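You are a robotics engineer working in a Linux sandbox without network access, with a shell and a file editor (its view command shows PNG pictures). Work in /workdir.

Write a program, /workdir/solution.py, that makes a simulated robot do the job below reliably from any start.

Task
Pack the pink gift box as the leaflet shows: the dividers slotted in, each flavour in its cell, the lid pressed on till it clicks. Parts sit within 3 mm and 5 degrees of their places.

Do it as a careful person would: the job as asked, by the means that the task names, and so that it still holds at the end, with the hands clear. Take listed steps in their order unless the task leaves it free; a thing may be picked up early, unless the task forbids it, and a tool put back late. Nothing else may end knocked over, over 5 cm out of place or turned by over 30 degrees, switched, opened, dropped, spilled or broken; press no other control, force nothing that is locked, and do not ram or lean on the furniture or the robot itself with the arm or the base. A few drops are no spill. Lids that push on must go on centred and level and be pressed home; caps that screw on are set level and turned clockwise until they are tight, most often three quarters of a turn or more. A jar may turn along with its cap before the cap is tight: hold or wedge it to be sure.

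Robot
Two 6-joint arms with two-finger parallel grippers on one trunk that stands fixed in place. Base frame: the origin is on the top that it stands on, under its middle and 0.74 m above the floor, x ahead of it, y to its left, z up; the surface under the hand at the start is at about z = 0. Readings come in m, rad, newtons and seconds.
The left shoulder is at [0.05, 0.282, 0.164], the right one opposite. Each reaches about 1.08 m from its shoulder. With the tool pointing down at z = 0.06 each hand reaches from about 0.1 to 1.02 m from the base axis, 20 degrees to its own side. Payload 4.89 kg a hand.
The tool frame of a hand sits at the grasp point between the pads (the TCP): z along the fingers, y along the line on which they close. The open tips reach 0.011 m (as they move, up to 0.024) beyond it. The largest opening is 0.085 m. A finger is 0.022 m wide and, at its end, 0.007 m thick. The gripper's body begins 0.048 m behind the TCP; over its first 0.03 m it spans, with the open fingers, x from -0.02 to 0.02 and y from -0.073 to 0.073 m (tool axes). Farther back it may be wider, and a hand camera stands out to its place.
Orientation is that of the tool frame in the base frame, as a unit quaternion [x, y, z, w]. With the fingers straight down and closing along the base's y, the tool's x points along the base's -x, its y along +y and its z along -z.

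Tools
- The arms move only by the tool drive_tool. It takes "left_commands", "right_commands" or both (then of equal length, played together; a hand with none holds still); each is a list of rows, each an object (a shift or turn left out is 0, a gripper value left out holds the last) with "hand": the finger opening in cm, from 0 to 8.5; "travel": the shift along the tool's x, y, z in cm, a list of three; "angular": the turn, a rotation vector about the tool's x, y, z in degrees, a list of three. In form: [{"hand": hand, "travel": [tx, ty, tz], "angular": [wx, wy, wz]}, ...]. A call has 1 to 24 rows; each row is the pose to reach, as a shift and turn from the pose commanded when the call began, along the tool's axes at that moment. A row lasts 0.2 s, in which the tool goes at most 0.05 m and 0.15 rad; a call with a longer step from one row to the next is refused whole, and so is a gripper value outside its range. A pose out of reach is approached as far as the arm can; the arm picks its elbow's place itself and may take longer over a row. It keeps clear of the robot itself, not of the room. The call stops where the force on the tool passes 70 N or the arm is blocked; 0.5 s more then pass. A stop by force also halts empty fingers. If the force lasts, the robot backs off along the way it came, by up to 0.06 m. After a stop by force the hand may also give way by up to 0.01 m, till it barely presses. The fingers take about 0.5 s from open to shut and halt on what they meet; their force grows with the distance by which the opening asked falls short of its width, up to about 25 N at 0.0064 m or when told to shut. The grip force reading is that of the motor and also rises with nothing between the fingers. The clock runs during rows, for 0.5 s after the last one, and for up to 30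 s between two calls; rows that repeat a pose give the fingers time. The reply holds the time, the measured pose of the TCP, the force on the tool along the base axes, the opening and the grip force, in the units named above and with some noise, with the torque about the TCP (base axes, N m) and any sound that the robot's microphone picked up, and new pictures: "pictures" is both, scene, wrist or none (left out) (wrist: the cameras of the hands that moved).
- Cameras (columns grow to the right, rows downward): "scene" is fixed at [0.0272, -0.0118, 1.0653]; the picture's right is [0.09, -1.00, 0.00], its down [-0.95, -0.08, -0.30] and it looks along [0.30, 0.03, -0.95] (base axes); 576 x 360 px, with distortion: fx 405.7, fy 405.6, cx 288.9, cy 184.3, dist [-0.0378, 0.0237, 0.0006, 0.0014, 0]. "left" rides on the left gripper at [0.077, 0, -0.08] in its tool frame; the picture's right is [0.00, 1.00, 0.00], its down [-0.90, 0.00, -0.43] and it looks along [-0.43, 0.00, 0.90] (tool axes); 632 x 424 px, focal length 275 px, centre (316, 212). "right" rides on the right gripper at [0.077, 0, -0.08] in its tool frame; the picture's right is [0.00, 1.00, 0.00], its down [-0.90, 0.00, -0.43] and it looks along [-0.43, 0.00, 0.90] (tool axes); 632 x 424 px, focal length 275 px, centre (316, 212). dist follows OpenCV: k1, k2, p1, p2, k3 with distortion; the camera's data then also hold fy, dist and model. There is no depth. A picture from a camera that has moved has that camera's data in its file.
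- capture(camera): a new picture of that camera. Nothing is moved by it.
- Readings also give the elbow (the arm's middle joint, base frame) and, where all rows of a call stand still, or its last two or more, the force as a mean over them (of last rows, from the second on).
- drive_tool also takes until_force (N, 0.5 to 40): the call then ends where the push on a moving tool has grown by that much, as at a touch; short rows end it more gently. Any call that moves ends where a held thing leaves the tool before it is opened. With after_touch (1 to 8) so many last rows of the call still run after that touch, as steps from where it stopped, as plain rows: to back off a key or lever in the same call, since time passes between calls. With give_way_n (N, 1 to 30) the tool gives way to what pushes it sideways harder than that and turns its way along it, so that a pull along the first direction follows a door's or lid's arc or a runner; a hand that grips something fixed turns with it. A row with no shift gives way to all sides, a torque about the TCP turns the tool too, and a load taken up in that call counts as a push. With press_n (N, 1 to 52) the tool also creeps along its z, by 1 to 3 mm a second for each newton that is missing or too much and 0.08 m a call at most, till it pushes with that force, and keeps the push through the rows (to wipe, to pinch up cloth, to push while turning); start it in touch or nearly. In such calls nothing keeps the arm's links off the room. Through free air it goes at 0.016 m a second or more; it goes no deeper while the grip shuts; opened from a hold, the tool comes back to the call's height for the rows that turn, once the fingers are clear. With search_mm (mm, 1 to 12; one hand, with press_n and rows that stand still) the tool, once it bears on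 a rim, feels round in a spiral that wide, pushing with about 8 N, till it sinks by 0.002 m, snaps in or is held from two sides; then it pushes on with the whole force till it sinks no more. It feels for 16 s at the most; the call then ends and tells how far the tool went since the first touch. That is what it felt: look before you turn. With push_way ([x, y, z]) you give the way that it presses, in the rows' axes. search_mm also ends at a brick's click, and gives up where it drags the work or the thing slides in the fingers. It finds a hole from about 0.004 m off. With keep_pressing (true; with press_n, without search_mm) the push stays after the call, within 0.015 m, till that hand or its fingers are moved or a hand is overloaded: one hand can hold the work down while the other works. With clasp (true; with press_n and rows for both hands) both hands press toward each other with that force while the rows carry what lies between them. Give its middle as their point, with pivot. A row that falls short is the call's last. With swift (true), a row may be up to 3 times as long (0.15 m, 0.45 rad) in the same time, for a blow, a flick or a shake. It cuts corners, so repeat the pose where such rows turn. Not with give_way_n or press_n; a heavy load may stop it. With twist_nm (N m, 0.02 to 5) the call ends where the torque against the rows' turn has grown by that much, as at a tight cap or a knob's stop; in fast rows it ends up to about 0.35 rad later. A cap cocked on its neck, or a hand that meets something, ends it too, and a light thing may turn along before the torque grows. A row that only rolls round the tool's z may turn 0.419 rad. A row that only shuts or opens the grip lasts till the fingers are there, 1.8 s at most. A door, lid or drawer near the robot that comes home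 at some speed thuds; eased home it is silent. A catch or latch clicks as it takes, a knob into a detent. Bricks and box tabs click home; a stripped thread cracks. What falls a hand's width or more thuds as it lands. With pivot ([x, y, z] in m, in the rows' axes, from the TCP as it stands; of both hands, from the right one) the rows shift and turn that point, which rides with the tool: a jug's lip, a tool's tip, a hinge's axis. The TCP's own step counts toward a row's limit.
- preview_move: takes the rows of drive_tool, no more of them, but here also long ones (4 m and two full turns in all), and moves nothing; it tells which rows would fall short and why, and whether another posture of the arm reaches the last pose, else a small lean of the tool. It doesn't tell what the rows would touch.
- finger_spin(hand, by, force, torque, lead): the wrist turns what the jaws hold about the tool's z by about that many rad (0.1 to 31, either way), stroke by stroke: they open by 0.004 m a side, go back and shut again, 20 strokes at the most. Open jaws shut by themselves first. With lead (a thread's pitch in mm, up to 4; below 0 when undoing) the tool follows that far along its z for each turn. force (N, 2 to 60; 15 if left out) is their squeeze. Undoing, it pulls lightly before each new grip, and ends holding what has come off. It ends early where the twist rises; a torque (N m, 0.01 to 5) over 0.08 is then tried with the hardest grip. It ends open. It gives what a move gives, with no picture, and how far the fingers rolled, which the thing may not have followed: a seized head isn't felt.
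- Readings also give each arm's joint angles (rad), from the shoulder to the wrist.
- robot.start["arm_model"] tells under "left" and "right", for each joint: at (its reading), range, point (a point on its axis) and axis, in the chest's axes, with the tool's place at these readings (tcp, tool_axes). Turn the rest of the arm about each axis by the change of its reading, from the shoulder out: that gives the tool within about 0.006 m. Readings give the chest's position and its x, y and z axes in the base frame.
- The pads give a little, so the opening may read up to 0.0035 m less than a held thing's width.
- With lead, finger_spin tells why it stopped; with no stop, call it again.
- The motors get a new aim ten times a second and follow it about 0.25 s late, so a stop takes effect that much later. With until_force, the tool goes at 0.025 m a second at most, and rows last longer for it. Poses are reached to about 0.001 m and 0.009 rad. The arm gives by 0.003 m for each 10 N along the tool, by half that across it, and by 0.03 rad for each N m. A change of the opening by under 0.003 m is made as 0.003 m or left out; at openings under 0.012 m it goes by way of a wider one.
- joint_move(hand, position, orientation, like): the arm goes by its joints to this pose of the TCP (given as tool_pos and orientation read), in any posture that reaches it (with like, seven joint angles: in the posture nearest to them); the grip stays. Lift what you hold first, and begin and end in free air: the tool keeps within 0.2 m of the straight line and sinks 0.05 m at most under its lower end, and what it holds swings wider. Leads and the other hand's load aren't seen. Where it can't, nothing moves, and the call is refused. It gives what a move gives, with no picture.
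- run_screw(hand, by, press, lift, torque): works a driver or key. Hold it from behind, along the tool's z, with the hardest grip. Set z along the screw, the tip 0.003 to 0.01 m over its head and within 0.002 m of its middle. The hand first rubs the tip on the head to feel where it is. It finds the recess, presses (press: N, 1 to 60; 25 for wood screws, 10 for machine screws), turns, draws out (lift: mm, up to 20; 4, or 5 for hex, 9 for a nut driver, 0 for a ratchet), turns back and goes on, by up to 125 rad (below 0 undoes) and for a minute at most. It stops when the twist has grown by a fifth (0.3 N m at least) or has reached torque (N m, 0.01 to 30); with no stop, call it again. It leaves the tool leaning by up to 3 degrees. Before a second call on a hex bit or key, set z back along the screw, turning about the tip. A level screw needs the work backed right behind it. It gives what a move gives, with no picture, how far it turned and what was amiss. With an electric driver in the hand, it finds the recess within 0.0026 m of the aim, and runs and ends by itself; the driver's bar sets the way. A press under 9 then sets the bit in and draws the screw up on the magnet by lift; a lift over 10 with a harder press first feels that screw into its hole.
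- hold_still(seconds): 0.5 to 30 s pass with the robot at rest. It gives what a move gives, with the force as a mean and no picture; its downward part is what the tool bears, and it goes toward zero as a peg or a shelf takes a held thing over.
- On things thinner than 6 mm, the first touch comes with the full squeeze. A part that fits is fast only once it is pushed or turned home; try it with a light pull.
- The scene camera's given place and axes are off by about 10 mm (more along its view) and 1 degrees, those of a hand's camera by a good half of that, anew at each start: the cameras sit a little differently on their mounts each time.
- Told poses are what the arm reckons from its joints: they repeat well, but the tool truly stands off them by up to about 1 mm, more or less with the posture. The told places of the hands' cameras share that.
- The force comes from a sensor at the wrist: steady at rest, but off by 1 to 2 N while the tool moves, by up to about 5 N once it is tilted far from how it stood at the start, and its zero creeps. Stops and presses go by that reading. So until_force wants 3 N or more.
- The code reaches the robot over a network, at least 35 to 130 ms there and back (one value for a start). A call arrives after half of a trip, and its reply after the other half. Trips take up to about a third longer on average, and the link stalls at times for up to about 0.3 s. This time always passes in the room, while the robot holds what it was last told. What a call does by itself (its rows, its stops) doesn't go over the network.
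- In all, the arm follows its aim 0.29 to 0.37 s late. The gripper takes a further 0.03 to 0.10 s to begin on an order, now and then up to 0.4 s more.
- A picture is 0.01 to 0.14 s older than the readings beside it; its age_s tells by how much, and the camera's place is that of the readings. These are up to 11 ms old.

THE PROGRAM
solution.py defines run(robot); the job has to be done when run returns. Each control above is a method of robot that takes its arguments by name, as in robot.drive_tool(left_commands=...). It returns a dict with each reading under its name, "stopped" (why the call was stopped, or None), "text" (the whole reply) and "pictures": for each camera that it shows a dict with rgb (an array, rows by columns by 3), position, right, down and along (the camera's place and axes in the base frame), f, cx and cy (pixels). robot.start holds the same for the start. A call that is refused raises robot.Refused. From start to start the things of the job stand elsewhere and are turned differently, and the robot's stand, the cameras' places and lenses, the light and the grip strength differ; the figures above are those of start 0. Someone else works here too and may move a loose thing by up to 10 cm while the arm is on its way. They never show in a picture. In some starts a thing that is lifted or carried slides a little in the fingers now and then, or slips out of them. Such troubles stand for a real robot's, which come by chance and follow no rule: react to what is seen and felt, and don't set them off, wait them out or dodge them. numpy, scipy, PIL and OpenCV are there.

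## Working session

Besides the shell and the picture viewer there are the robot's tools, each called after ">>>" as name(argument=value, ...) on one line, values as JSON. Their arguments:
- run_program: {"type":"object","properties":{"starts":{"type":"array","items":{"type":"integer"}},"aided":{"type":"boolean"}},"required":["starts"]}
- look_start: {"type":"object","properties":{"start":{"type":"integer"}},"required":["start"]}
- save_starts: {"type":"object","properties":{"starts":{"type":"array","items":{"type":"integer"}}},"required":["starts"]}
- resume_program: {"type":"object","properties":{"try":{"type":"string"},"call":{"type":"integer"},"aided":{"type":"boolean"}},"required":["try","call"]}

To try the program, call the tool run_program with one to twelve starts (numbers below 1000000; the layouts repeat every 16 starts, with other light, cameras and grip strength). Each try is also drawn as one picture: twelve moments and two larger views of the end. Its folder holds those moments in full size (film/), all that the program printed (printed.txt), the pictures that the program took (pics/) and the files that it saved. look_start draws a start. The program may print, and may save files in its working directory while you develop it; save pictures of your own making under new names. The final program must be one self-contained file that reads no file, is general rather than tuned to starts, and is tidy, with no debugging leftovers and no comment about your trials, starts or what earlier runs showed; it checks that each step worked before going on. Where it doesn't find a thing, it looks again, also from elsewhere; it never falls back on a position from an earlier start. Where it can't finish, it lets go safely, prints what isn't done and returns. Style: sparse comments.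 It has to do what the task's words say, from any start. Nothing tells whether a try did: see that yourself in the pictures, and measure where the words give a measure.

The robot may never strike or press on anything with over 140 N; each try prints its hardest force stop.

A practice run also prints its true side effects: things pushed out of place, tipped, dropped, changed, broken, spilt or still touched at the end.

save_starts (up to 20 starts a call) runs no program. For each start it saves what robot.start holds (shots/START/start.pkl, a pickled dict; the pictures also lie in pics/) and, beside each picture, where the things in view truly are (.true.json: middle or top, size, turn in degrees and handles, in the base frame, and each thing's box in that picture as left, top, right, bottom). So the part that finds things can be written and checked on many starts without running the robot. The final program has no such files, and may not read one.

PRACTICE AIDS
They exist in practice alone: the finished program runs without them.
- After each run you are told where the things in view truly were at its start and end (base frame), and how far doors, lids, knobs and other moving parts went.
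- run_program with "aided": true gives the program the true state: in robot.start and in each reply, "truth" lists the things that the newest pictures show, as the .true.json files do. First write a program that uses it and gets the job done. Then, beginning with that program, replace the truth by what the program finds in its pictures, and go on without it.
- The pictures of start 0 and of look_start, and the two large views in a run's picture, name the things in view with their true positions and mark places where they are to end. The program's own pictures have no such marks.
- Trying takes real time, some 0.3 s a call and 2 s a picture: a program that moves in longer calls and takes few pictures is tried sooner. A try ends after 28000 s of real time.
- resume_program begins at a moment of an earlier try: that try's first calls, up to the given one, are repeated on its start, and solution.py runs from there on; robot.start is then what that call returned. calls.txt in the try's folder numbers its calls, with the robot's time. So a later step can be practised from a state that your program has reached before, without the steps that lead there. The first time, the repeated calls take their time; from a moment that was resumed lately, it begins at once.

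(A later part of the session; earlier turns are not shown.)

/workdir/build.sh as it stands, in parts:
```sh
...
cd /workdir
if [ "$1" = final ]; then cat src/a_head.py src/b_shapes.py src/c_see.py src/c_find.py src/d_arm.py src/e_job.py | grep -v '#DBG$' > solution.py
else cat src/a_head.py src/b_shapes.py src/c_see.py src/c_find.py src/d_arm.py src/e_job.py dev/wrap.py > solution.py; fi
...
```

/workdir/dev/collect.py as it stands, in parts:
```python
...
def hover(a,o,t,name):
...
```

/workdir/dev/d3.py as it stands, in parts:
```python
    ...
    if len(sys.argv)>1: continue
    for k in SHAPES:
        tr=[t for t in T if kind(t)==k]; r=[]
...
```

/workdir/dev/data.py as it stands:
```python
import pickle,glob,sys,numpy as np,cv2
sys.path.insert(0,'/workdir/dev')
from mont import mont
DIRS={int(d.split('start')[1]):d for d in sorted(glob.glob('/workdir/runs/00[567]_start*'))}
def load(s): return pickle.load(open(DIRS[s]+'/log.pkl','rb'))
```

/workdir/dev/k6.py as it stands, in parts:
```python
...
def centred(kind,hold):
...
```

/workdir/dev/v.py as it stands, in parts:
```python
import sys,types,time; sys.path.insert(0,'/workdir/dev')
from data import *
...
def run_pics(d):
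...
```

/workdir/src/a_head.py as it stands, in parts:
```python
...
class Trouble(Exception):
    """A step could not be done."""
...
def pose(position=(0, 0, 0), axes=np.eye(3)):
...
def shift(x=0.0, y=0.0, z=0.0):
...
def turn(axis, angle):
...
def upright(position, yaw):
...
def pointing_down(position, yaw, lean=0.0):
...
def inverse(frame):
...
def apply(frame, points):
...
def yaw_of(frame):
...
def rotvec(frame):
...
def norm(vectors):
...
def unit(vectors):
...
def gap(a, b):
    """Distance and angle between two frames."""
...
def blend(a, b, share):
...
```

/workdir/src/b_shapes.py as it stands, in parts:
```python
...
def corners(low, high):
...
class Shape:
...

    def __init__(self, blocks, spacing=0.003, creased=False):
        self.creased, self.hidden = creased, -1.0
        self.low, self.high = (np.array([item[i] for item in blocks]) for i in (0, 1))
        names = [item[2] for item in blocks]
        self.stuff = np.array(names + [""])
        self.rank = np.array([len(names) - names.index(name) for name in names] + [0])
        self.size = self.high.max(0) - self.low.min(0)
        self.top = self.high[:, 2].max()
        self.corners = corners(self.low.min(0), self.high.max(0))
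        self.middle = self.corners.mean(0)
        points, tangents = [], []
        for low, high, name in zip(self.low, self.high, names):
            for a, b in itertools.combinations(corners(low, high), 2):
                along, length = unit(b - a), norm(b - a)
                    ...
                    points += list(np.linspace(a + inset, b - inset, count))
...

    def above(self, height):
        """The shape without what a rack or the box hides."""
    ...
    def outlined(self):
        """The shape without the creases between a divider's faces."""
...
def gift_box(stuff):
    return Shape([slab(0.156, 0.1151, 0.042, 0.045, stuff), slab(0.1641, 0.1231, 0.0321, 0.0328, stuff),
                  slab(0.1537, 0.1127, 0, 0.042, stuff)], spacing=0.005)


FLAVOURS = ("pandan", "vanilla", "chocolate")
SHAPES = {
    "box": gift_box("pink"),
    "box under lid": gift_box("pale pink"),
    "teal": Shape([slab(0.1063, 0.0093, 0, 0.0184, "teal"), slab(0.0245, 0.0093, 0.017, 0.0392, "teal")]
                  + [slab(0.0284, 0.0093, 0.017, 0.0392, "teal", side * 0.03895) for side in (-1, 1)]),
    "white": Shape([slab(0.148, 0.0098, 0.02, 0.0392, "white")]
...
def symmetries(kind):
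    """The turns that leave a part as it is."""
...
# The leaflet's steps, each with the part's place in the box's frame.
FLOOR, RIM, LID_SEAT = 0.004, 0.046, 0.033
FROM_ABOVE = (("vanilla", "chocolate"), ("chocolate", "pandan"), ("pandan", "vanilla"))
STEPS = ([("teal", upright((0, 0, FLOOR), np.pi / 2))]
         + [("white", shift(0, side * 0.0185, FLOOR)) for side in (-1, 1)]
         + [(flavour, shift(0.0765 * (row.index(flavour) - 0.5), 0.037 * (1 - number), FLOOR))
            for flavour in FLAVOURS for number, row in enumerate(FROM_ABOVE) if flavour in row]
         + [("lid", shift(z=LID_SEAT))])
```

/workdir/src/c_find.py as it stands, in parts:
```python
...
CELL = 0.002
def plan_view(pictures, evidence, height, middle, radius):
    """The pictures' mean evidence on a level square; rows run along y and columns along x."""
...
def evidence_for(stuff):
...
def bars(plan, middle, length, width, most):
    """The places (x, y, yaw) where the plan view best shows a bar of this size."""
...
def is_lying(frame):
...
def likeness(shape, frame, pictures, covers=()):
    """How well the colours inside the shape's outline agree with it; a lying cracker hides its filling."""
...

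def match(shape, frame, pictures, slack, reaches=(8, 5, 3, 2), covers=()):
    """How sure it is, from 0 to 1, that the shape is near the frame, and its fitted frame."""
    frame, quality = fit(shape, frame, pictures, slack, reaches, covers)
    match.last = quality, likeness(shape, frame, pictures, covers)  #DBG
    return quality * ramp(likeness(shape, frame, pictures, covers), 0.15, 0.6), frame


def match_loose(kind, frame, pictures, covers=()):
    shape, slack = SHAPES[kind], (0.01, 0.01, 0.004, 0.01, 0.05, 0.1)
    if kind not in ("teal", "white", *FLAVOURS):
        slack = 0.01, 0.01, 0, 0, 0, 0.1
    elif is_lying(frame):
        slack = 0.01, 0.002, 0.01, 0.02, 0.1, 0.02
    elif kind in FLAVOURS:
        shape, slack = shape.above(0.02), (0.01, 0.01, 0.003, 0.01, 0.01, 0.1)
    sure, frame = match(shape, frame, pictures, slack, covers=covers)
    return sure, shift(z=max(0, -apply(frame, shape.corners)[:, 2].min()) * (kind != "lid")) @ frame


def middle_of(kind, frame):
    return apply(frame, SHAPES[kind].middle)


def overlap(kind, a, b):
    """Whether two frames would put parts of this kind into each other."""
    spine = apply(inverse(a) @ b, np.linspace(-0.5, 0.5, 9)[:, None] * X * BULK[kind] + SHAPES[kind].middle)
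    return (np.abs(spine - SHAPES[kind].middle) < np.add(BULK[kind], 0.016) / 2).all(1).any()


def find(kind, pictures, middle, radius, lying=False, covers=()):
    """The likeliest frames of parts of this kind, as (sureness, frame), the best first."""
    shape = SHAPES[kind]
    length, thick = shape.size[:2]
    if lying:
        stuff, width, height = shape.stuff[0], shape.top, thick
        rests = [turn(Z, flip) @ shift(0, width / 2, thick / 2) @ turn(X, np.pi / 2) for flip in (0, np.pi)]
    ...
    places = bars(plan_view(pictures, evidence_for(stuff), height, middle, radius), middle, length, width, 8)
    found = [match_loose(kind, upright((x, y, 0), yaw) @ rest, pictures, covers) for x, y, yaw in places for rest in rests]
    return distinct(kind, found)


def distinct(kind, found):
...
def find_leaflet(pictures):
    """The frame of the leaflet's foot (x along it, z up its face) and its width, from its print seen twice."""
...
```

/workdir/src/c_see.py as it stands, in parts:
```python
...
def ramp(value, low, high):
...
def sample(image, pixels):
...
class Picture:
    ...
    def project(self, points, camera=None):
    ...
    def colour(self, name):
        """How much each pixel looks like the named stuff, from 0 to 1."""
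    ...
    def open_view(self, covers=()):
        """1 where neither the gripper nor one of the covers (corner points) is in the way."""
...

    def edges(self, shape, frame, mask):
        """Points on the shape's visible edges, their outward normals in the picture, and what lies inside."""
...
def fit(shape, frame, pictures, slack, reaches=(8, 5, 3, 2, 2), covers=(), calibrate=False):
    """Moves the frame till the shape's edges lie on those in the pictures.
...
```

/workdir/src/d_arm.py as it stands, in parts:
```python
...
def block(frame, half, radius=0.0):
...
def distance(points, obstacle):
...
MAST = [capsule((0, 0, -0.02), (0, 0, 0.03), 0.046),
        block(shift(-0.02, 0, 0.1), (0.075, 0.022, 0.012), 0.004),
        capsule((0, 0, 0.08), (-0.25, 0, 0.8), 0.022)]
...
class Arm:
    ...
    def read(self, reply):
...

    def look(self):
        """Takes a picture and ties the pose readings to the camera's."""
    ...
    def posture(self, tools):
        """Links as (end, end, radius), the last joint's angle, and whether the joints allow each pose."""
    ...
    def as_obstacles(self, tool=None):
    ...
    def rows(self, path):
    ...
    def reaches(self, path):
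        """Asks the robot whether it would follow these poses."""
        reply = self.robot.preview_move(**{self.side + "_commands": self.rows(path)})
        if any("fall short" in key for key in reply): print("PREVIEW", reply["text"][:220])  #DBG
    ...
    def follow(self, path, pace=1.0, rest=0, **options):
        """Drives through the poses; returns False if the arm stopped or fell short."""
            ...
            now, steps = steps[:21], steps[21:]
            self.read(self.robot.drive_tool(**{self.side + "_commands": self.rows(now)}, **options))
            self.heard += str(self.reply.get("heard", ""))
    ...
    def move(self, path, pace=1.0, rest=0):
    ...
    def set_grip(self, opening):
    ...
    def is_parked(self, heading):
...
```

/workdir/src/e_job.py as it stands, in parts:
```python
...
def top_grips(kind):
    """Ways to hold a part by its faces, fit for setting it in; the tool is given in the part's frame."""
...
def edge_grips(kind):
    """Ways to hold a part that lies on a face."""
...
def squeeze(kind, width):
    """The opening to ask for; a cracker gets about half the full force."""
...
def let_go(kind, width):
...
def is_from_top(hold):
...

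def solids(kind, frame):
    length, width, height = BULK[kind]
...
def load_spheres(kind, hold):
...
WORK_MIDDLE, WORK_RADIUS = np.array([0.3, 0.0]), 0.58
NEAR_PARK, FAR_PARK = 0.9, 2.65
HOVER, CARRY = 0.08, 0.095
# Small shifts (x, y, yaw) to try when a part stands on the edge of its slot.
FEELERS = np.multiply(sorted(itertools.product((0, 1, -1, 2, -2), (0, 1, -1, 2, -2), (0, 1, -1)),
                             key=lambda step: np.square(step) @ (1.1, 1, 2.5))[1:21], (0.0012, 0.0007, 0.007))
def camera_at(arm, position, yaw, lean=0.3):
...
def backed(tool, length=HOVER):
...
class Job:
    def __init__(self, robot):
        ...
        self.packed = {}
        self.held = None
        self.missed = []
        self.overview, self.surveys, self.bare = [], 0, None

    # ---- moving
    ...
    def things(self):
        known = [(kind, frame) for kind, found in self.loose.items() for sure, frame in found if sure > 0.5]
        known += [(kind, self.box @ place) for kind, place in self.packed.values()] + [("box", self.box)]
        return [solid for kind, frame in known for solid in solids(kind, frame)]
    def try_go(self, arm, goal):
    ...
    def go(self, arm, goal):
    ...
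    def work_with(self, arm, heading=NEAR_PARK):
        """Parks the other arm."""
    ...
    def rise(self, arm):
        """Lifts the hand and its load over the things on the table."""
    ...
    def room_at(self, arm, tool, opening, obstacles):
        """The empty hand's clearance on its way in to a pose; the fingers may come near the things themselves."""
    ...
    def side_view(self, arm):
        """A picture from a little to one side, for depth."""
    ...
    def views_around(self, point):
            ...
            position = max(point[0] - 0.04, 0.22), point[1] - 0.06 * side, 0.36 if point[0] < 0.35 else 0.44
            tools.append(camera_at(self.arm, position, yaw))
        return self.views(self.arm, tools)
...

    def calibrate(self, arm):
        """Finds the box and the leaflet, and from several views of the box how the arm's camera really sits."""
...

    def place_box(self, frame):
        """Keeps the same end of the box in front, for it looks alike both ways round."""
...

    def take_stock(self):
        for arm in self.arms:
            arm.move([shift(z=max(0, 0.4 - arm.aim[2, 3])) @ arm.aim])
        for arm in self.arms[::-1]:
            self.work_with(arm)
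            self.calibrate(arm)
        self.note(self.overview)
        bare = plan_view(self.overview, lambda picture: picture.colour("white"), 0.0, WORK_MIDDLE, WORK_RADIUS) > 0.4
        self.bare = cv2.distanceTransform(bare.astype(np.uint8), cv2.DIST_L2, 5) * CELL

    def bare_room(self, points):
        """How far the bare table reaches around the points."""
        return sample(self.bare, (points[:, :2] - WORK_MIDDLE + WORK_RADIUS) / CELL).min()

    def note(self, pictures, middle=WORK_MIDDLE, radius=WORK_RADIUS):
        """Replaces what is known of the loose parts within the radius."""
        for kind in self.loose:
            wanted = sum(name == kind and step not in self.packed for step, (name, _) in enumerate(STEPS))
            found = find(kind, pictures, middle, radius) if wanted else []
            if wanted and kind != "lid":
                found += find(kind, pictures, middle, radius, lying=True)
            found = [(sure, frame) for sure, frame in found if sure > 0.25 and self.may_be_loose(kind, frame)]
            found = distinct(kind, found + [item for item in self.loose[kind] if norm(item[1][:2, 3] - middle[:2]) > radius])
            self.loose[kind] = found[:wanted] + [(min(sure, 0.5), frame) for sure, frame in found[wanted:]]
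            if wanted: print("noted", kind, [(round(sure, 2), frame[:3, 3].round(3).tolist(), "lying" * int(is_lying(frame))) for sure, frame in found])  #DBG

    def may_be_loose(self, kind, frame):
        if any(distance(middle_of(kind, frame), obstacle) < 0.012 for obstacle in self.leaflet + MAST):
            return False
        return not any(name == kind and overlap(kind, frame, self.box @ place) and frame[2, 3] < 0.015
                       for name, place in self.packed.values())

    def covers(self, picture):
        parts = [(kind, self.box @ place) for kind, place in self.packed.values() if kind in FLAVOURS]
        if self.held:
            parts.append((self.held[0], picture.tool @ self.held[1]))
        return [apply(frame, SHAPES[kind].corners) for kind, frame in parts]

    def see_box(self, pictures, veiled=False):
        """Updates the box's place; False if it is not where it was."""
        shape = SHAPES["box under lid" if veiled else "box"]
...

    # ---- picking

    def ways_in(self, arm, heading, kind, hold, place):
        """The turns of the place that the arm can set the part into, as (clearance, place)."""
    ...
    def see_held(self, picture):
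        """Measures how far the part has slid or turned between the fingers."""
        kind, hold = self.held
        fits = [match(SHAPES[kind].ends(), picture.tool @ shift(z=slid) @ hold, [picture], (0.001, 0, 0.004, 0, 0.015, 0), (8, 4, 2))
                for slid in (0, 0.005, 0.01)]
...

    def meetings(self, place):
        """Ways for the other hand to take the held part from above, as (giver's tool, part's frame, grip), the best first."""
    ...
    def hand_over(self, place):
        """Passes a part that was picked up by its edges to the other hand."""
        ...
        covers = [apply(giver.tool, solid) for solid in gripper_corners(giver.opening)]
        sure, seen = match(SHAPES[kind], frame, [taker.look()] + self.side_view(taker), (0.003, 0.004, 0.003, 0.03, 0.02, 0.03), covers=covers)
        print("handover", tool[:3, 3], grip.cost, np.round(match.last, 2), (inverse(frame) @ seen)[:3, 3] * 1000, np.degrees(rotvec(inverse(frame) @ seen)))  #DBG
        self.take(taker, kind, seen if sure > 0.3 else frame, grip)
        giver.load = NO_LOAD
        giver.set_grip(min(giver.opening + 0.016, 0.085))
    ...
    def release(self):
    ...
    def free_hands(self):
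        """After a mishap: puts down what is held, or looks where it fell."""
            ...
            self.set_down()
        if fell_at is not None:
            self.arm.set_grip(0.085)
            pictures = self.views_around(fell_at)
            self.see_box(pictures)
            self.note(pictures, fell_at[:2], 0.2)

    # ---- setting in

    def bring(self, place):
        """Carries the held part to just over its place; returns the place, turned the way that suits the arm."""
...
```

```bash
cd /workdir; cp -r src /tmp/src_013; python - <<'E'
def edit(path, *pairs):
    s=open(path).read()
    for a,b in pairs:
        assert s.count(a)==1,(s.count(a),a)
        s=s.replace(a,b)
    open(path,'w').write(s)
def span(path,a,b,new):
    s=open(path).read(); i=s.index(a); j=s.index(b,i) if b else len(s)
    open(path,'w').write(s[:i]+new+s[j:])
open('dev/ed.py','w').write('''def edit(path, *pairs):
    path='/workdir/src/'+path; s=open(path).read()
    for a,b in pairs:
        assert s.count(a)==1,(s.count(a),a)
        s=s.replace(a,b)
    open(path,'w').write(s)
def span(path,a,b,new):
    path='/workdir/src/'+path; s=open(path).read(); i=s.index(a); j=s.index(b,i) if b else len(s)
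    open(path,'w').write(s[:i]+new+s[j:])
''')
E
cat > /tmp/e1.py <<'E'
import sys; sys.path.insert(0,'/workdir/dev')
from ed import *
edit('b_shapes.py',("0.004, 0.046, 0.033","0.004, 0.046, 0.034"))
span('c_find.py','def match(','def middle_of','''def match(shape, frame, pictures, slack, reaches=(8, 5, 3, 2), covers=()):
    """How sure it is, from 0 to 1, that the shape is near the frame, and its fitted frame."""
    frame, quality = fit(shape, frame, pictures, slack, reaches, covers)
    match.last = quality, likeness(shape, frame, pictures, covers)  #DBG
    if shape.stuff[0].endswith("pink") and shape is not SHAPES["lid"]:
        return quality, frame
    return quality * ramp(likeness(shape, frame, pictures, covers), 0.15, 0.6), frame


def best_match(shape, starts, pictures, slack, covers=()):
    """The best match from several starts, with a leaning to the first."""
    found = [match(shape, start, pictures, slack, covers=covers) for start in starts]
    return max(found, key=lambda item: item[0] - np.dot(gap(item[1], starts[0]), (6, 0.1)))


def is_askew(frame):
    return np.abs(frame[2, :3]).max() < 0.985 or frame[2, 3] > 0.03


def match_loose(kind, frame, pictures, along=(0,), covers=(), askew=False):
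    """Matches a part that rests somewhere, from starts shifted along it."""
    shape, slack = SHAPES[kind], (0.01, 0.01, 0.004, 0.01, 0.05, 0.1)
    if askew:
        slack = 0.01, 0.01, 0.01, 0.15, 0.15, 0.15
    elif kind not in ("teal", "white", *FLAVOURS):
        slack = 0.01, 0.01, 0, 0, 0, 0.1
    elif is_lying(frame):
        slack = 0.01, 0.002, 0.01, 0.02, 0.1, 0.02
    elif kind in FLAVOURS:
        shape, slack = shape.above(0.02), (0.01, 0.01, 0.003, 0.01, 0.01, 0.1)
    sure, frame = best_match(shape, [frame @ shift(step) for step in along], pictures, slack, covers)
    return sure, shift(z=max(0, -apply(frame, shape.corners)[:, 2].min()) * (kind != "lid")) @ frame


''')
edit('c_find.py',("@ rest, pictures, covers) for x","@ rest, pictures, covers=covers) for x"),
 ('''    if shape.stuff[0].endswith("pink") and shape is not SHAPES["lid"]:
        return quality, frame
''','''    if shape.hollow:
        return quality, frame
'''))
edit('b_shapes.py',("spacing=0.003, creased=False):\n        self.creased, self.hidden = creased, -1.0","spacing=0.003, creased=False, hollow=False):\n        self.creased, self.hollow, self.hidden = creased, hollow, -1.0"),
 ("stuff)], spacing=0.005)","stuff)], spacing=0.005, hollow=True)"))
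edit('c_see.py',('''    def edges(self, shape''','''    def shows(self, point):
        return sample(self.open_view(), self.project(point[None]))[0] > 0.99

    def edges(self, shape'''))
edit('d_arm.py',('''    def look(self):''','''    def call(self, control, path, **options):
        try:
            return control(**{self.side + "_commands": self.rows(path)}, **options)
        except self.robot.Refused as refusal:
            raise Trouble(f"the robot refused a move: {refusal}") from None

    def look(self):'''),
 ('self.robot.preview_move(**{self.side + "_commands": self.rows(path)})','self.call(self.robot.preview_move, path)'),
 ('self.robot.drive_tool(**{self.side + "_commands": self.rows(now)}, **options)','self.call(self.robot.drive_tool, now, **options)'))

J='e_job.py'
edit(J,('''def solids(''','''def centred(kind, hold):
    """The hold as the closing fingers leave it: square and midway between them."""
    middle, across = SHAPES[kind].middle, hold[:3, np.abs(hold[1, :3]).argmax()]
    square = Rotation.align_vectors([Y * np.sign(across[1])], [across])[0].as_matrix()
    return pose(apply(hold, middle) * (1, 0, 1), square @ hold[:3, :3]) @ shift(*-middle)


def solids('''),
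('''        self.held = None
        self.missed = []
        self.overview, self.surveys, self.bare = [], 0, None
''','''        self.kind, self.held = STEPS[0][0], None
        self.missed, self.barred = [], []
        self.overview, self.bare = [], None
        self.surveys = self.searches = 0
'''),
('''        known += [(kind, self.box @ place) for kind, place in self.packed.values()] + [("box", self.box)]''',
 '''        known += [(kind, self.box @ place) for kind, place in self.packed.values()] + [("box", self.box)]'''),
('''            tools.append(camera_at(self.arm, position, yaw))''','''            tools.append(camera_at(self.arm, position, yaw, 0.0 if self.held else 0.3))'''),
)
span(J,'    def calibrate(','    def place_box','''    def guess_box(self, arm, survey):
        """The likeliest place of the box for a camera whose mount is not yet known; it sets the arm's lens to suit."""
        shape, guesses = SHAPES["box"], [(0.0, None, np.eye(4))]
        plan = plan_view(survey, evidence_for("pink"), 0.04, WORK_MIDDLE, WORK_RADIUS)
        starts = [upright((x, y, 0), yaw) for x, y, yaw in bars(plan, WORK_MIDDLE, *shape.size[:2], 5)]
        for start in starts + [self.box] * (self.box is not None):
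            arm.lens = np.eye(4)
            box, quality = fit(shape, start, survey, ON_TABLE, (20, 12, 8, 4, 3), calibrate=True)
            print("rough box", box[:2, 3], round(quality, 2))  #DBG
            if quality > 0.75 and sum(picture.shows(box[:3, 3] + corner) for picture in survey for corner in shape.corners) > 8:
                guesses.append((quality, box, arm.lens))
        _, box, arm.lens = max(guesses, key=lambda guess: guess[0])
        return box

    def calibrate(self, arm):
        """Finds the box and the leaflet, and from several views of the box how the arm's camera really sits."""
        shape = SHAPES["box"]
        arm.lens, arm.calibrated = np.eye(4), False
        survey = self.survey(arm)
        box = self.guess_box(arm, survey)
        if box is None:
            raise Trouble("the box was not found")
        leaflet = find_leaflet(self.overview + survey)
        print("leaflet", leaflet and (leaflet[0][:3, 3], leaflet[1]), find_leaflet.last)  #DBG
        if leaflet:
            foot, width = leaflet
            self.leaflet = [block(foot @ shift(0, 0.05, 0.155), (max(0.43 - width / 2, 0.22), 0.055, 0.16))]
        close = []
        turns = [pointing_down((*box[:2, 3], height), yaw_of(box) + quarter * np.pi / 2)
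                 for quarter, height in enumerate((0.13, 0.17, 0.13, 0.17))]
        for tool in sorted(turns, key=lambda tool: arm.posture(tool[None])[1][0]):
            aside = unit(np.r_[WORK_MIDDLE - box[:2, 3], 0])
            if any(self.try_go(arm, shift(*(aside + Z) * step) @ tool) for step in (0, 0.03, 0.06)):
                close.append(arm.look())
        box = fit(shape, box, survey + close, ON_TABLE, (16, 8, 4), calibrate=True)[0]
        arm.calibrated = True
        box = fit(shape, box, survey + close, ON_TABLE, (4, 3, 2), calibrate=True)[0]
        qualities = [fit(shape, box, [picture], [1e-6] * 6, (3,))[1] for picture in close]
        print("calibrated", arm.side, arm.lens[:3, 3] * 1000, np.degrees(rotvec(arm.lens)), np.array(qualities))  #DBG
        if len(close) < 2 or min(qualities) < 0.75:
            arm.calibrated = False
            raise Trouble("the views of the box do not agree")
        self.place_box(box)
        self.overview += survey

''')
span(J,'    def take_stock(','    # ---- picking','''    def take_stock(self):
        for arm in self.arms:
            arm.follow([shift(z=max(0, 0.4 - arm.aim[2, 3])) @ arm.aim])
        for attempt, arm in itertools.product(range(5), self.arms[::-1]):
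            try:
                if not arm.calibrated:
                    self.work_with(arm, FAR_PARK if attempt % 2 else NEAR_PARK)
                    self.calibrate(arm)
            except Trouble as trouble:
                print(f"{arm.side} camera: {trouble}")
        if not all(arm.calibrated for arm in self.arms):
            raise Trouble("the box was not found")
        self.note(self.overview)
        bare = plan_view(self.overview, lambda picture: picture.colour("white"), 0.0, WORK_MIDDLE, WORK_RADIUS) > 0.4
        self.bare = (ndimage.distance_transform_edt(bare) - ndimage.distance_transform_edt(~bare)).astype(np.float32) * CELL

    def bare_room(self, points):
        """How far the bare table reaches around the points; below zero where it is taken."""
        return sample(self.bare, (points[:, :2] - WORK_MIDDLE + WORK_RADIUS) / CELL).min()

    def wanted(self, kind):
        return sum(name == kind and step not in self.packed for step, (name, _) in enumerate(STEPS))

    def note(self, pictures, middle=WORK_MIDDLE, radius=WORK_RADIUS):
        """Replaces what is known of the loose parts that the pictures cover within the radius."""
        for kind in filter(self.wanted, self.loose):
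            found = find(kind, pictures, middle, radius)
            if kind in ("teal", "white") or kind == self.kind != "lid":
                found += find(kind, pictures, middle, radius, lying=True)
            unseen = [(sure, frame) for sure, frame in self.loose[kind] if norm(frame[:2, 3] - middle[:2]) > radius
                      or sum(picture.shows(middle_of(kind, frame)) for picture in pictures) < 2]
            self.keep(kind, found + unseen)

    def keep(self, kind, found):
        """Lists the likeliest of these as the loose parts of this kind, with one that is in the box's way first."""
        found = distinct(kind, [(sure, frame) for sure, frame in found if sure > 0.25 and self.may_be_loose(kind, frame)])
        found = [(sure if rank < self.wanted(kind) else min(sure, 0.5), frame) for rank, (sure, frame) in enumerate(found)]
        self.loose[kind] = sorted(found, key=lambda item: not (item[0] > 0.5 and self.is_over_box(kind, item[1])))
        print("noted", kind, [(round(sure, 2), frame[:3, 3].round(3).tolist(), "lying" * is_lying(frame)) for sure, frame in self.loose[kind]])  #DBG

    def is_over_box(self, kind, frame):
        return (np.abs(apply(inverse(self.box), middle_of(kind, frame))[:2]) < (0.1, 0.08)).all()

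    def may_be_loose(self, kind, frame):
        if any(distance(middle_of(kind, frame), obstacle) < 0.012 for obstacle in self.leaflet + MAST):
            return False
        if kind == "lid" and self.is_over_box(kind, frame) and frame[2, 3] < 0.025:
            return False
        return not any(name == kind and overlap(kind, frame, self.box @ place) and frame[2, 3] < 0.015
                       for name, place in self.packed.values())

    def covers(self, picture, packed=True):
        parts = [(kind, self.box @ place) for kind, place in self.packed.values() if packed and kind in FLAVOURS]
        if self.held:
            parts.append((self.held[0], picture.tool @ self.held[1]))
        return [apply(frame, SHAPES[kind].corners) for kind, frame in parts]

    def see_box(self, pictures, veiled=False, least=0.75):
        """Updates the box's place; False if it is not where it was."""
        shape = SHAPES["box under lid" if veiled else "box"]
        sure, box = match(shape, self.box, pictures, (0.01, 0.01, 0, 0, 0, 0.1), covers=self.covers(pictures[0]))
        print("box", np.round(match.last, 2), (box - self.box)[:2, 3] * 1000, np.degrees(yaw_of(inverse(self.box) @ box)).round(2))  #DBG
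        if sure > least:
            self.box = box
        return sure > least

    def seek_box(self):
        """Finds the box anew; returns the pictures that show it."""
        for attempt in range(4):
            pictures = self.survey(self.arm) if attempt else self.views_around(self.box[:3, 3])
            found = [item for look in ("box", "box under lid")[:1 + (self.kind == "lid")]
                     for item in find(look, pictures, WORK_MIDDLE, WORK_RADIUS) if self.may_be_loose("box", item[1])]
            sure, box = max(found, key=lambda item: item[0], default=(0, None))
            print("sought box", sure, box is not None and box[:2, 3])  #DBG
            if sure > 0.45:
                self.place_box(box)
                return pictures
        raise Trouble("the box was not found")

    def look_over(self, point):
        """Looks round a point, and brings the box and the loose parts there up to date."""
        self.arm.set_grip(0.085)
        pictures = self.views_around(point)
        if norm(point[:2] - self.box[:2, 3]) < 0.1 and not self.see_box(pictures, least=0.5):
            self.seek_box()
        self.note(pictures, point[:2], 0.2)

''')
edit(J,("HOVER, CARRY = 0.08, 0.095\n","HOVER, CARRY = 0.08, 0.095\nON_TABLE = 0.02, 0.02, 0, 0, 0, 0.1\n"),
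("    def covers(self, picture, packed=True):","    def covers(self, picture):"),("if packed and kind in FLAVOURS]","if kind in FLAVOURS]"))
span(J,'    def ways_in(','    def meetings(','''    def is_barred(self, arm, heading, tool):
        """Whether the robot has turned down a pose like this one."""
        return any(which is arm and heading <= parked and np.all(np.less(gap(tool, other), (0.012, 0.1)))
                   for which, parked, other in self.barred)

    def ways_in(self, arm, heading, kind, hold, place):
        """The turns of the place that the arm can set the part into, as (clearance, place)."""
        parked = self.other(arm).as_obstacles(self.other(arm).parked(heading))[:8]
        opening, ways = let_go(kind, SHAPES[kind].size[1]), []
        for turned in (place, place @ turn(Z, np.pi)):
            tool = self.box @ turned @ inverse(hold)
            if not self.is_barred(arm, heading, tool):
                ways.append((self.room_at(arm, tool, opening, parked), turned))
        return [way for way in ways if way[0] > 0]

    def plans(self, kind, frame, place):
        """Ways to pick the part, as (arm, the other's heading, the part's frame, grip, opening), the best first."""
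        plans = []
        for arm, heading in itertools.product(self.arms, (NEAR_PARK, FAR_PARK)):
            other = self.other(arm)
            parked = other.as_obstacles(other.parked(heading))[:8]
            change = 0.004 * (arm is not self.arm) + 0.002 * (not other.is_parked(heading))
            for same, grip in itertools.product(symmetries(kind), [*top_grips(kind), *edge_grips(kind)]):
                tool, hold = frame @ same @ grip.tool, inverse(grip.tool)
                if tool[2, 2] > -0.65:
                    continue
                ways = self.ways_in(arm, heading, kind, hold, place) if is_from_top(hold) else [(0.025, place)]
                at_box = max((room for room, _ in ways), default=-0.05)
                for spare in (0.022, 0.008):
                    opening = grip.width + spare
                    room = self.room_at(arm, tool, opening, parked)
                    risk = 0.05 * sum(norm(tool[:3, 3] - point) < 0.015 and opening > wide - 0.001 for point, wide in self.missed)
                    tips = apply(tool, corners((-0.011, -opening / 2 - 0.007, 0.022), (0.011, opening / 2 + 0.007, 0.022)))
                    if tips[:, 2].min() < 0.01 and not is_from_top(hold):
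                        risk += 5 * np.clip(0.005 - self.bare_room(tips), 0, 0.02)
                    if room > 0:
                        cost = grip.cost + change + risk + 0.03 * tool[2, 2] - min(room, at_box) - 0.5 * spare
                        plans.append((cost, arm, heading, frame @ same, grip, opening))
        return [plan[1:] for plan in sorted(plans, key=lambda plan: plan[0])]

    def approach(self, kind, frame, place):
        """Brings a hand over the part; returns the part's frame as that hand takes it, and the grip."""
        plans = (plan for plan in self.plans(kind, frame, place) if not self.is_barred(*plan[:2], plan[2] @ plan[3].tool))
        for arm, heading, frame, grip, opening in itertools.islice(plans, 24):
            self.work_with(arm, heading)
            arm.set_grip(opening)
            if self.try_go(arm, backed(frame @ grip.tool)) and arm.reaches([frame @ grip.tool, shift(z=0.05) @ backed(frame @ grip.tool, 0.025)]):
                print("plan", kind, arm.side, heading, round(grip.cost, 3), round(opening, 4), frame[:3, 3] * 1000)  #DBG
                return frame, grip
            self.barred.append((arm, heading, frame @ grip.tool))
        print("no plan", kind, frame[:3, 3])  #DBG
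        return None, None

    def search(self):
        if self.searches == 6:
            raise Trouble("it was not found within reach")
        self.work_with(self.other(self.arm) if self.searches % 2 else self.arm)
        self.arm.set_grip(0.085)
        self.note(self.survey(self.arm))
        self.searches += 1

    def fetch(self, kind, place):
        for _ in range(14):
            while not self.loose[kind]:
                self.search()
            sure, known = self.loose[kind].pop(0)
            frame, grip = self.approach(kind, known, place)
            if grip is None:
                continue
            pictures, along, askew = [self.arm.look()], (0, 0.007, -0.007, 0.014, -0.014), is_askew(frame)
            seen, fitted = match_loose(kind, frame, pictures, along, askew=askew)
            if seen > 0.3:
                pictures += self.side_view(self.arm)
                seen, fitted = match_loose(kind, fitted, pictures, along[:3], askew=askew)
            print("close", round(seen, 2), (inverse(frame) @ fitted)[:3, 3] * 1000, np.degrees(rotvec(inverse(frame) @ fitted)), fitted[:3, 3] * 1000)  #DBG
            if seen < 0.4:
                if sure > 0.5:
                    self.look_over(frame[:3, 3])
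                continue
            self.loose[kind].insert(0, (1.0, fitted))
            if np.all(np.less(gap(frame, fitted), (0.007, 0.15))):
                self.take(self.arm, kind, fitted, grip)
                self.loose[kind].pop(0)
                return self.rise(self.arm)
        raise Trouble("it could not be picked up")

    def take(self, arm, kind, frame, grip):
        tool, opening = frame @ grip.tool, arm.grip
        arm.move([backed(tool, 0.06), backed(tool, 0.035)], rest=2)
        free, arm.aim = arm.force, blend(arm.aim, arm.tool, 0.6)
        if arm.follow([tool], pace=0.05, rest=2, until_force=5) and norm(arm.force - free) < 3:
            arm.set_grip(squeeze(kind, grip.width))
            print("gripped", arm.opening, arm.reply[arm.side + "_finger_force"], arm.force)  #DBG
            if abs(arm.opening - grip.width) < 0.003 and arm.reply[arm.side + "_finger_force"] > 4:
                self.arm = arm
                return self.hold(kind, centred(kind, inverse(arm.tool) @ frame))
            arm.set_grip(opening)
        print("missed", arm.force - free, (inverse(tool) @ arm.tool)[:3, 3] * 1000)  #DBG
        self.missed.append((tool[:3, 3], opening))
        arm.move([backed(arm.aim, 0.04)], pace=0.25)
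        raise Trouble("the fingers did not get it")

    def hold(self, kind, frame):
        self.held = kind, frame
        self.arm.load = load_spheres(kind, frame)

    def see_held(self, picture):
        """Measures how far the part has slid or turned between the fingers."""
        kind, hold = self.held
        slack = (0.0015, 0.001, 0.004, 0, 0.015, 0.01) if is_from_top(hold) else (0.002, 0.004, 0.001, 0.01, 0.01, 0.03)
        for pivots, least in (((0,), 0.6), (np.array([0, 1, -1, 2, -2, 3, -3, 4, -4]) * 0.16, 0.45)):
            starts = [picture.tool @ shift(x, 0, z) @ turn(Y, pivot) @ hold
                      for pivot, x, z in itertools.product(pivots, (0, 0.007, -0.007), (0, 0.007))]
            sure, frame = best_match(SHAPES[kind].outlined(), starts, [picture], slack)
            change = inverse(picture.tool @ hold) @ frame  #DBG
            print("held", round(sure, 2), change[:3, 3] * 1000, np.degrees(rotvec(change)))  #DBG
            if sure > least:
                return self.hold(kind, inverse(picture.tool) @ frame)
        raise Trouble("it does not sit in the fingers as it should")

''')
edit(J,('''        kind, hold = self.held
        for tool, frame, grip in self.meetings(place)[:10]:''','''        self.see_held(giver.look())
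        kind = self.held[0]
        for tool, frame, grip in self.meetings(place)[:10]:'''),
('''        sure, seen = match(SHAPES[kind], frame, [taker.look()] + self.side_view(taker), (0.003, 0.004, 0.003, 0.03, 0.02, 0.03), covers=covers)
''','''        starts = [shift(*giver.tool[:3, 2] * slid) @ frame for slid in (0, 0.006)]
        pictures = [taker.look()] + self.side_view(taker)
        sure, seen = best_match(SHAPES[kind], starts, pictures, (0.003, 0.004, 0.003, 0.03, 0.02, 0.03), covers)
'''),
('''grip.cost, np.round(match.last, 2), (inv''','''grip.cost, round(sure, 2), (inv'''),
('''        self.take(taker, kind, seen if sure > 0.3 else frame, grip)
''','''        if sure < 0.25:
            raise Trouble("the other hand does not see it where it should be")
        self.take(taker, kind, seen, grip)
'''),
('''        if fell_at is not None:
            self.arm.set_grip(0.085)
            pictures = self.views_around(fell_at)
            self.see_box(pictures)
            self.note(pictures, fell_at[:2], 0.2)
''','''        if fell_at is not None:
            self.look_over(fell_at)
'''))
span(J,'    def bring(',None,'''    def hover(self, place):
        """Carries the held part high over its place; returns the place, turned the way that suits the arm."""
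        arm, hold = self.arm, self.held[1]

        def effort(way):
            rolls = arm.posture(np.array([arm.aim, self.over(way[1], CARRY)]))[1]
            return 0.001 * abs(rolls[1] - rolls[0]) - way[0]

        for heading in (NEAR_PARK, FAR_PARK)[self.other(arm).is_parked(FAR_PARK):]:
            for _, turned in sorted(self.ways_in(arm, heading, *self.held, place), key=effort):
                self.work_with(arm, heading)
                seated = self.box @ turned @ inverse(hold)
                if self.try_go(arm, self.over(turned, CARRY)) and arm.reaches([shift(z=-0.004) @ seated]):
                    return turned
                self.barred.append((arm, heading, seated))
        raise Trouble("it cannot be set in with this grip")

    def over(self, place, height):
        return self.box @ shift(z=height - place[2, 3]) @ place @ inverse(self.held[1])

    def bring(self, place):
        """Brings the held part to just over its place, as two looks confirm; returns the part's seat."""
        arm, is_lid, least = self.arm, self.held[0] == "lid", 0.75
        for _ in range(5):
            turned = self.hover(place)
            for height in (CARRY, 0.078 if is_lid else RIM + 0.014):
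                aimed = self.over(turned, height)
                if height < CARRY and not arm.follow([self.over(turned, 0.085), aimed], pace=0.1, rest=2, until_force=4):
                    raise Trouble("something is in the way")
                picture = arm.look()
                self.see_held(picture)
                if not self.see_box([picture], is_lid, least):
                    self.rise(arm)
                    self.seek_box()
                    least = 0.5
                    break
                if norm((aimed - self.over(turned, height))[:2, 3]) > 0.004 or gap(aimed, self.over(turned, height))[1] > 0.06:
                    self.rise(arm)
                    break
            else:
                return self.box @ turned
        raise Trouble("the box or the part keeps moving")

    def feel_in(self, seat):
        """Lowers the part onto its seat, feeling for the slot where it catches; False if it stays up."""
        arm, (kind, hold) = self.arm, self.held
        free, taps, lowest = arm.force[2], 6 if kind in FLAVOURS else 28, np.inf
        goal, feelers = seat, []
        height = min((arm.tool @ hold)[2, 3], RIM + 0.014) - seat[2, 3]
        while height > -0.006:
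            height -= 0.006
            arm.aim = blend(arm.aim, arm.tool, 0.6)
            arrived = arm.follow([shift(z=height) @ goal @ inverse(hold)], pace=0.025, rest=2, until_force=3)
            left = (arm.tool @ hold)[2, 3] - seat[2, 3]
            off = inverse(seat) @ arm.tool @ hold  #DBG
            if arrived and arm.force[2] - free < 2:
                continue
            print("   in %.1f" % (1000 * height), off[:3, 3] * 1000, np.degrees(rotvec(off)), arm.force, arrived)  #DBG
            if left < 0.008:
                break
            if left < lowest - 0.002:
                lowest, feelers = left, [goal @ upright((x, y, 0), yaw) for x, y, yaw in FEELERS]
            if not taps or not feelers:
                return False
            goal, height, taps = feelers.pop(0), max(left, lowest) + 0.001, taps - 1
            arm.move([shift(z=height - left) @ arm.aim, shift(z=height) @ goal @ inverse(hold)], pace=0.025, rest=1)
        return True

    def press_home(self):
        """Presses the lid down in small steps till it clicks, and a little more."""
        arm, free, enough = self.arm, self.arm.force[2], 58
        arm.heard = ""
        for _ in range(30):
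            arm.follow([shift(z=-0.0015) @ arm.aim], rest=2)
            print("   lid", arm.tool[:3, 3] * 1000, arm.force, arm.heard)  #DBG
            clicked, push = "snap" in arm.heard or "click" in arm.heard, arm.force[2] - free
            if clicked:
                enough = min(enough, push + 6)
            if push > enough:
                break
        arm.move([shift(z=0.0005) @ arm.tool], pace=0.1, rest=2)
        return clicked

    def set_in(self, place):
        for _ in range(3):
            if self.feel_in(self.bring(place)) and (self.held[0] != "lid" or self.press_home()):
                return self.release()
            self.rise(self.arm)
        raise Trouble("it does not go in")

    def is_seated(self, kind, place, pictures, within=0.003):
        """Whether the pictures show the part in its place; one that sits amiss is listed as loose."""
        shape, seat = SHAPES[kind].above(0.047 if kind in FLAVOURS else 0.036), self.box @ place
        starts = [seat @ shift(z=high) for high in (0, 0.008, 0.016, 0.028, 0.04)]
        sure, frame = best_match(shape, starts, pictures, (0.003, 0.003, 0.004, 0.01, 0.05, 0.05))
        error, angle = norm(middle_of(kind, frame) - middle_of(kind, seat)), gap(seat, frame)[1]
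        print("seated", kind, round(sure, 2), (middle_of(kind, inverse(seat) @ frame) - SHAPES[kind].middle) * 1000, np.degrees(rotvec(inverse(seat) @ frame)))  #DBG
        if sure > 0.4 and (error > within or angle > 0.08):
            self.loose[kind].insert(0, (1.0, frame))
            return False
        return sure > 0.4

    def pack(self, step):
        self.kind, place = kind, place = STEPS[step]
        self.searches = 0
        for attempt in range(8):
            try:
                if attempt:
                    self.free_hands()
                self.fetch(kind, place)
                if not is_from_top(self.held[1]):
                    self.hand_over(place)
                self.set_in(place)
                pictures, listed = [self.arm.look()] + self.side_view(self.arm), len(self.loose[kind])
                self.see_box(pictures, kind == "lid")
                if self.is_seated(kind, place, pictures):
                    self.packed[step] = kind, place
                    return
                if len(self.loose[kind]) == listed:
                    self.look_over(self.box[:3, 3])
                raise Trouble("it does not sit in its place")
            except Trouble as trouble:
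                print(f"{kind}: {trouble}")
        raise Trouble(f"the {kind} part could not be packed")

    def pack_all(self):
        for step in range(len(STEPS)):
            print("==", STEPS[step][0])  #DBG
            self.pack(step)

    def stand_back(self):
        """Puts down what is still held and parks both arms."""
        try:
            if self.held:
                self.free_hands()
        except Trouble:
            if self.held and len(self.arm.load):
                self.arm.follow([shift(z=-self.arm.aim[2, 3]) @ self.arm.aim], pace=0.05, until_force=4)
                self.release()
        for arm in self.arms:
            self.rise(arm)
        self.work_with(self.arm)
        self.go(self.arm, self.arm.parked(NEAR_PARK))


def run(robot):
    job = Job(robot)
    try:
        job.take_stock()
        job.pack_all()
    except Trouble as trouble:
        left = [kind for step, (kind, _) in enumerate(STEPS) if step not in job.packed]
        print(f"Stopped, as {trouble}. Not packed: {', '.join(left)}.")
    try:
        job.stand_back()
    except Trouble as trouble:
        print(f"The arms are not parked: {trouble}.")
''')
E
python /tmp/e1.py && ./build.sh; grep -n "^box" runs/013_start1/out.txt | tail -3; grep -n "box \[" runs/013_start1/out.txt | tail -4;  cd dev; cat > k2.py <<'E'
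from v import *
P=run_pics('013_start11')
for Q in (P[68:71],P[72:75],P[75:79],P[79:83]):
    print([(round(s,2),(f[:2,3]*1000).round().tolist()) for s,f in find('box',Q,WORK_MIDDLE,WORK_RADIUS)][:4],
      [(round(s,2),(middle_of('chocolate',f)*1000).round().tolist()) for s,f in find('chocolate',Q,WORK_MIDDLE,WORK_RADIUS,lying=True)][:3])
E
python k2.py; python d3.py | grep '|'
```

```text
1524 solution.py
639:box [0.98 0.45] [-0.06 -0.05] 0.01
672:box [0.9  0.59] [-0.01 -0.08] 0.13
675:box [0.93 0.59] [-0.17  0.21] -0.2
656:[82/703] box [0.98 0.42] [ 0.01 -0.05] -0.03
672:box [0.9  0.59] [-0.01 -0.08] 0.13
675:box [0.93 0.59] [-0.17  0.21] -0.2
726:[88/754] box [0.62 0.55] [1.87 1.94] 0.3
[(0.36, [348.0, -0.0]), (0.16, [875.0, -139.0]), (0.14, [835.0, -31.0]), (0.03, [794.0, 199.0])] [(np.float32(0.24), [342.0, 47.0, 11.0]), (np.float32(0.19), [433.0, 35.0, 10.0]), (np.float32(0.16), [291.0, 147.0, 11.0])]
[(0.12, [359.0, -63.0]), (0.04, [553.0, -76.0])] [(np.float32(0.89), [273.0, -118.0, 11.0]), (np.float32(0.11), [239.0, -302.0, 11.0]), (np.float32(0.1), [343.0, 83.0, 11.0])]
[(0.36, [374.0, 47.0]), (0.01, [738.0, 65.0])] [(np.float32(0.85), [273.0, -118.0, 11.0]), (np.float32(0.13), [337.0, -542.0, 11.0]), (np.float32(0.11), [308.0, -308.0, 11.0])]
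[(0.35, [371.0, 45.0]), (0.04, [759.0, 27.0])] [(np.float32(0.94), [270.0, -118.0, 11.0]), (np.float32(0.73), [-274.0, 249.0, 11.0]), (np.float32(0.16), [282.0, 152.0, 10.0])]Traceback (most recent call last):
  File "/workdir/dev/d3.py", line 10, in <module>
    for sc,F in find(k,V,mid,0.55,lying=(k=='teal' and s in(1,17)))[:len(tr)+1]:
                ~~~~^^^^^^^^^^^^^^^^^^^^^^^^^^^^^^^^^^^^^^^^^^^^^^^
  File "c_find", line 120, in find
  File "c_find", line 126, in distinct
  File "c_find", line 126, in <genexpr>
  File "c_find", line 103, in overlap
KeyError: 'box under lid'
```

```bash
cd /workdir/dev; sed -i "s/for k in SHAPES:/for k in BULK:/" d3.py; cat > k2.py <<'E'
from v import *
P=run_pics('013_start11'); R=run_pics('013_start1')
ims=[]
for Q in (P[68:71],P[72:75],P[75:79],P[79:83],R[87:89]):
    b=Q[0].log['box']
    pl=plan_view(Q,evidence_for('pink'),0.04,b[:2,3],0.18)
    k=cv2.getStructuringElement(cv2.MORPH_ELLIPSE,(61,61))
    cl=cv2.morphologyEx(np.nan_to_num(pl).astype(np.float32),cv2.MORPH_CLOSE,k)
    ims.append(np.vstack([np.nan_to_num(pl,nan=0.2),cl]))
cv2.imwrite('/tmp/a.png',(np.hstack(ims)*255).astype(np.uint8))
E
python k2.py;  python d3.py | grep '|'
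```

```text
   box 0.97*0/0 | teal 0.69*2/5 | whit 0.95*0/6 0.91*0/0 0.61 | lid 0.94*0/0 0.07 | pand 0.84*1/9 0.83*4/9 0.00 | vani 0.84*0/5 0.84*0/7 0.00 | choc 0.88*0/5 0.84*1/7 0.00 9.2
   box 0.95*1/0 | teal 0.94*0/6 | whit 0.93*0/0 0.85*0/1 0.42 | lid 0.97*0/0 0.09 | pand 0.83*0/7 0.79*0/7 0.00 | vani 0.85*0/6 0.83*0/6 0.03 | choc 0.77*0/6 0.73*0/5 0.01 7.4
   box 0.99*0/0 | teal 0.82*0/0 0.00 | whit 0.90*1/9 0.88*0/0 0.57 | lid 0.97*0/0 0.09 | pand 0.92*0/8 0.85*0/7 0.02 | vani 0.87*1/8 0.79*0/7 0.00 | choc 0.85*1/7 0.85*0/7 0.14 8.6
   box 0.95*0/0 | teal 0.90*0/0 0.00 | whit 0.96*0/0 0.87*1/2 0.41 | lid 0.95*1/0 0.17 | pand 0.79*0/7 0.77*1/7 0.00 | vani 0.68*1/7 0.22*15/7 0.00 | choc 0.46 0.01 0.01 7.3
   box 0.82*1/0 | teal 0.35*10/0 0.00 | whit 0.85*0/0 0.70*1/0 0.51 | lid 0.81*1/0 0.06 | pand 0.76*2/10 0.75*4/10 0.01 | vani 0.80*1/10 0.70*3/10 0.00 | choc 0.78*3/11 0.58*2/11 0.01 7.2
   box 0.98*1/0 0.09 | teal 0.73*0/0 0.00 | whit 0.87*2/1 0.86*0/0 0.40 | lid 0.89*0/0 0.15 | pand 0.77*1/6 0.62*15/6 0.00 | vani 0.86*1/6 0.83*1/5 0.07 | choc 0.75*0/6 0.45*1/8 0.01 8.2
   box 0.99*0/0 | teal 0.88*1/0 0.00 | whit 0.93*4/19 0.67*1/0 0.42 | lid 0.09 0.05 | pand 0.85*1/6 0.85*0/6 0.01 | vani 0.80*0/6 0.76*0/6 0.00 | choc 0.89*0/5 0.55*0/6 0.01 7.4
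   box 0.97*0/0 0.02 | teal 0.79*0/0 0.00 | whit 0.90*1/0 0.85*0/0 0.58 | lid 0.95*0/0 0.16 | pand 0.89*0/8 0.85*0/8 0.00 | vani 0.90*0/8 0.86*0/6 0.00 | choc 0.86*1/8 0.79*0/8 0.14 6.3
   box 0.96*0/0 | teal 0.81*0/0 | whit 0.87*1/1 0.83*1/2 0.57 | lid 0.97*0/0 0.05 | pand 0.88*0/7 0.79*1/5 0.00 | vani 0.85*0/5 0.77*1/7 0.02 | choc 0.79*0/7 0.78*1/6 0.05 7.3
   box 0.92*1/0 | teal 0.84*2/0 0.00 | whit 0.89*0/13 0.85*2/0 0.54 | lid 0.90*0/0 0.07 | pand 0.61*0/4 0.46*4/9 0.02 | vani 0.57*1/6 0.56*4/8 0.00 | choc 0.68*1/7 0.62*2/4 0.00 8.3
   box 0.99*0/0 0.00 | teal 0.87*1/0 0.00 | whit 0.92*0/0 0.88*1/0 0.59 | lid 0.69*4/0 0.14 | pand 0.86*1/8 0.83*1/8 0.01 | vani 0.90*0/7 0.86*0/7 0.00 | choc 0.75*0/9 0.72*1/8 0.00 7.2
   box 0.96*1/0 | teal 0.96*0/0 0.00 | whit 0.93*1/8 0.86*1/0 0.45 | lid 0.93*1/0 0.12 | pand 0.87*1/5 0.86*1/5 0.03 | vani 0.87*1/4 0.79*1/5 0.00 | choc 0.86*0/5 0.85*1/5 0.00 7.9
   box 0.97*0/0 | teal 0.82*2/0 0.00 | whit 0.89*2/3 0.83*1/1 0.35 | lid 0.98*1/0 0.10 | pand 0.82*3/3 0.76*0/3 0.01 | vani 0.85*1/6 0.74*1/3 0.00 | choc 0.63*11/2 0.53*1/4 0.14 8.4
   box 0.97*1/0 | teal 0.85*2/3 0.00 | whit 0.80*0/1 0.74*1/4 0.54 | lid 0.85*1/0 0.14 | pand 0.85*0/7 0.84*0/8 0.00 | vani 0.92*0/8 0.81*0/8 0.00 | choc 0.80*0/7 0.74*0/7 0.13 7.6
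   box 0.99*0/0 | teal 0.80*0/1 0.00 | whit 0.88*0/1 0.81*7/7 0.65 | lid 0.97*1/0 0.09 | pand 0.85*4/11 0.80*2/9 0.01 | vani 0.88*1/9 0.73*4/11 0.02 | choc 0.85*1/10 0.76*4/11 0.00 7.9
   box 0.91*0/0 0.03 | teal 0.68*2/0 0.00 | whit 0.91*1/0 0.74*0/8 0.45 | lid 0.88*0/0 0.15 | pand 0.74*1/6 0.74*0/5 0.00 | vani 0.74*0/8 0.69*1/5 0.01 | choc 0.78*0/5 0.62*0/3 0.05 6.6
   box 0.99*1/0 | teal 0.74*2/5 | whit 0.96*0/8 0.86*0/0 0.44 | lid 0.98*0/0 0.09 | pand 0.92*0/6 0.84*2/8 0.00 | vani 0.82*0/6 0.81*0/6 0.00 | choc 0.87*0/6 0.64*1/8 0.04 7.5
   box 0.95*0/0 | teal 0.94*1/6 0.00 | whit 0.91*0/1 0.88*1/2 0.57 | lid 0.93*0/0 0.06 | pand 0.87*0/9 0.87*0/8 0.01 | vani 0.91*0/9 0.89*0/8 0.04 | choc 0.79*0/7 0.79*0/8 0.01 8.3
```

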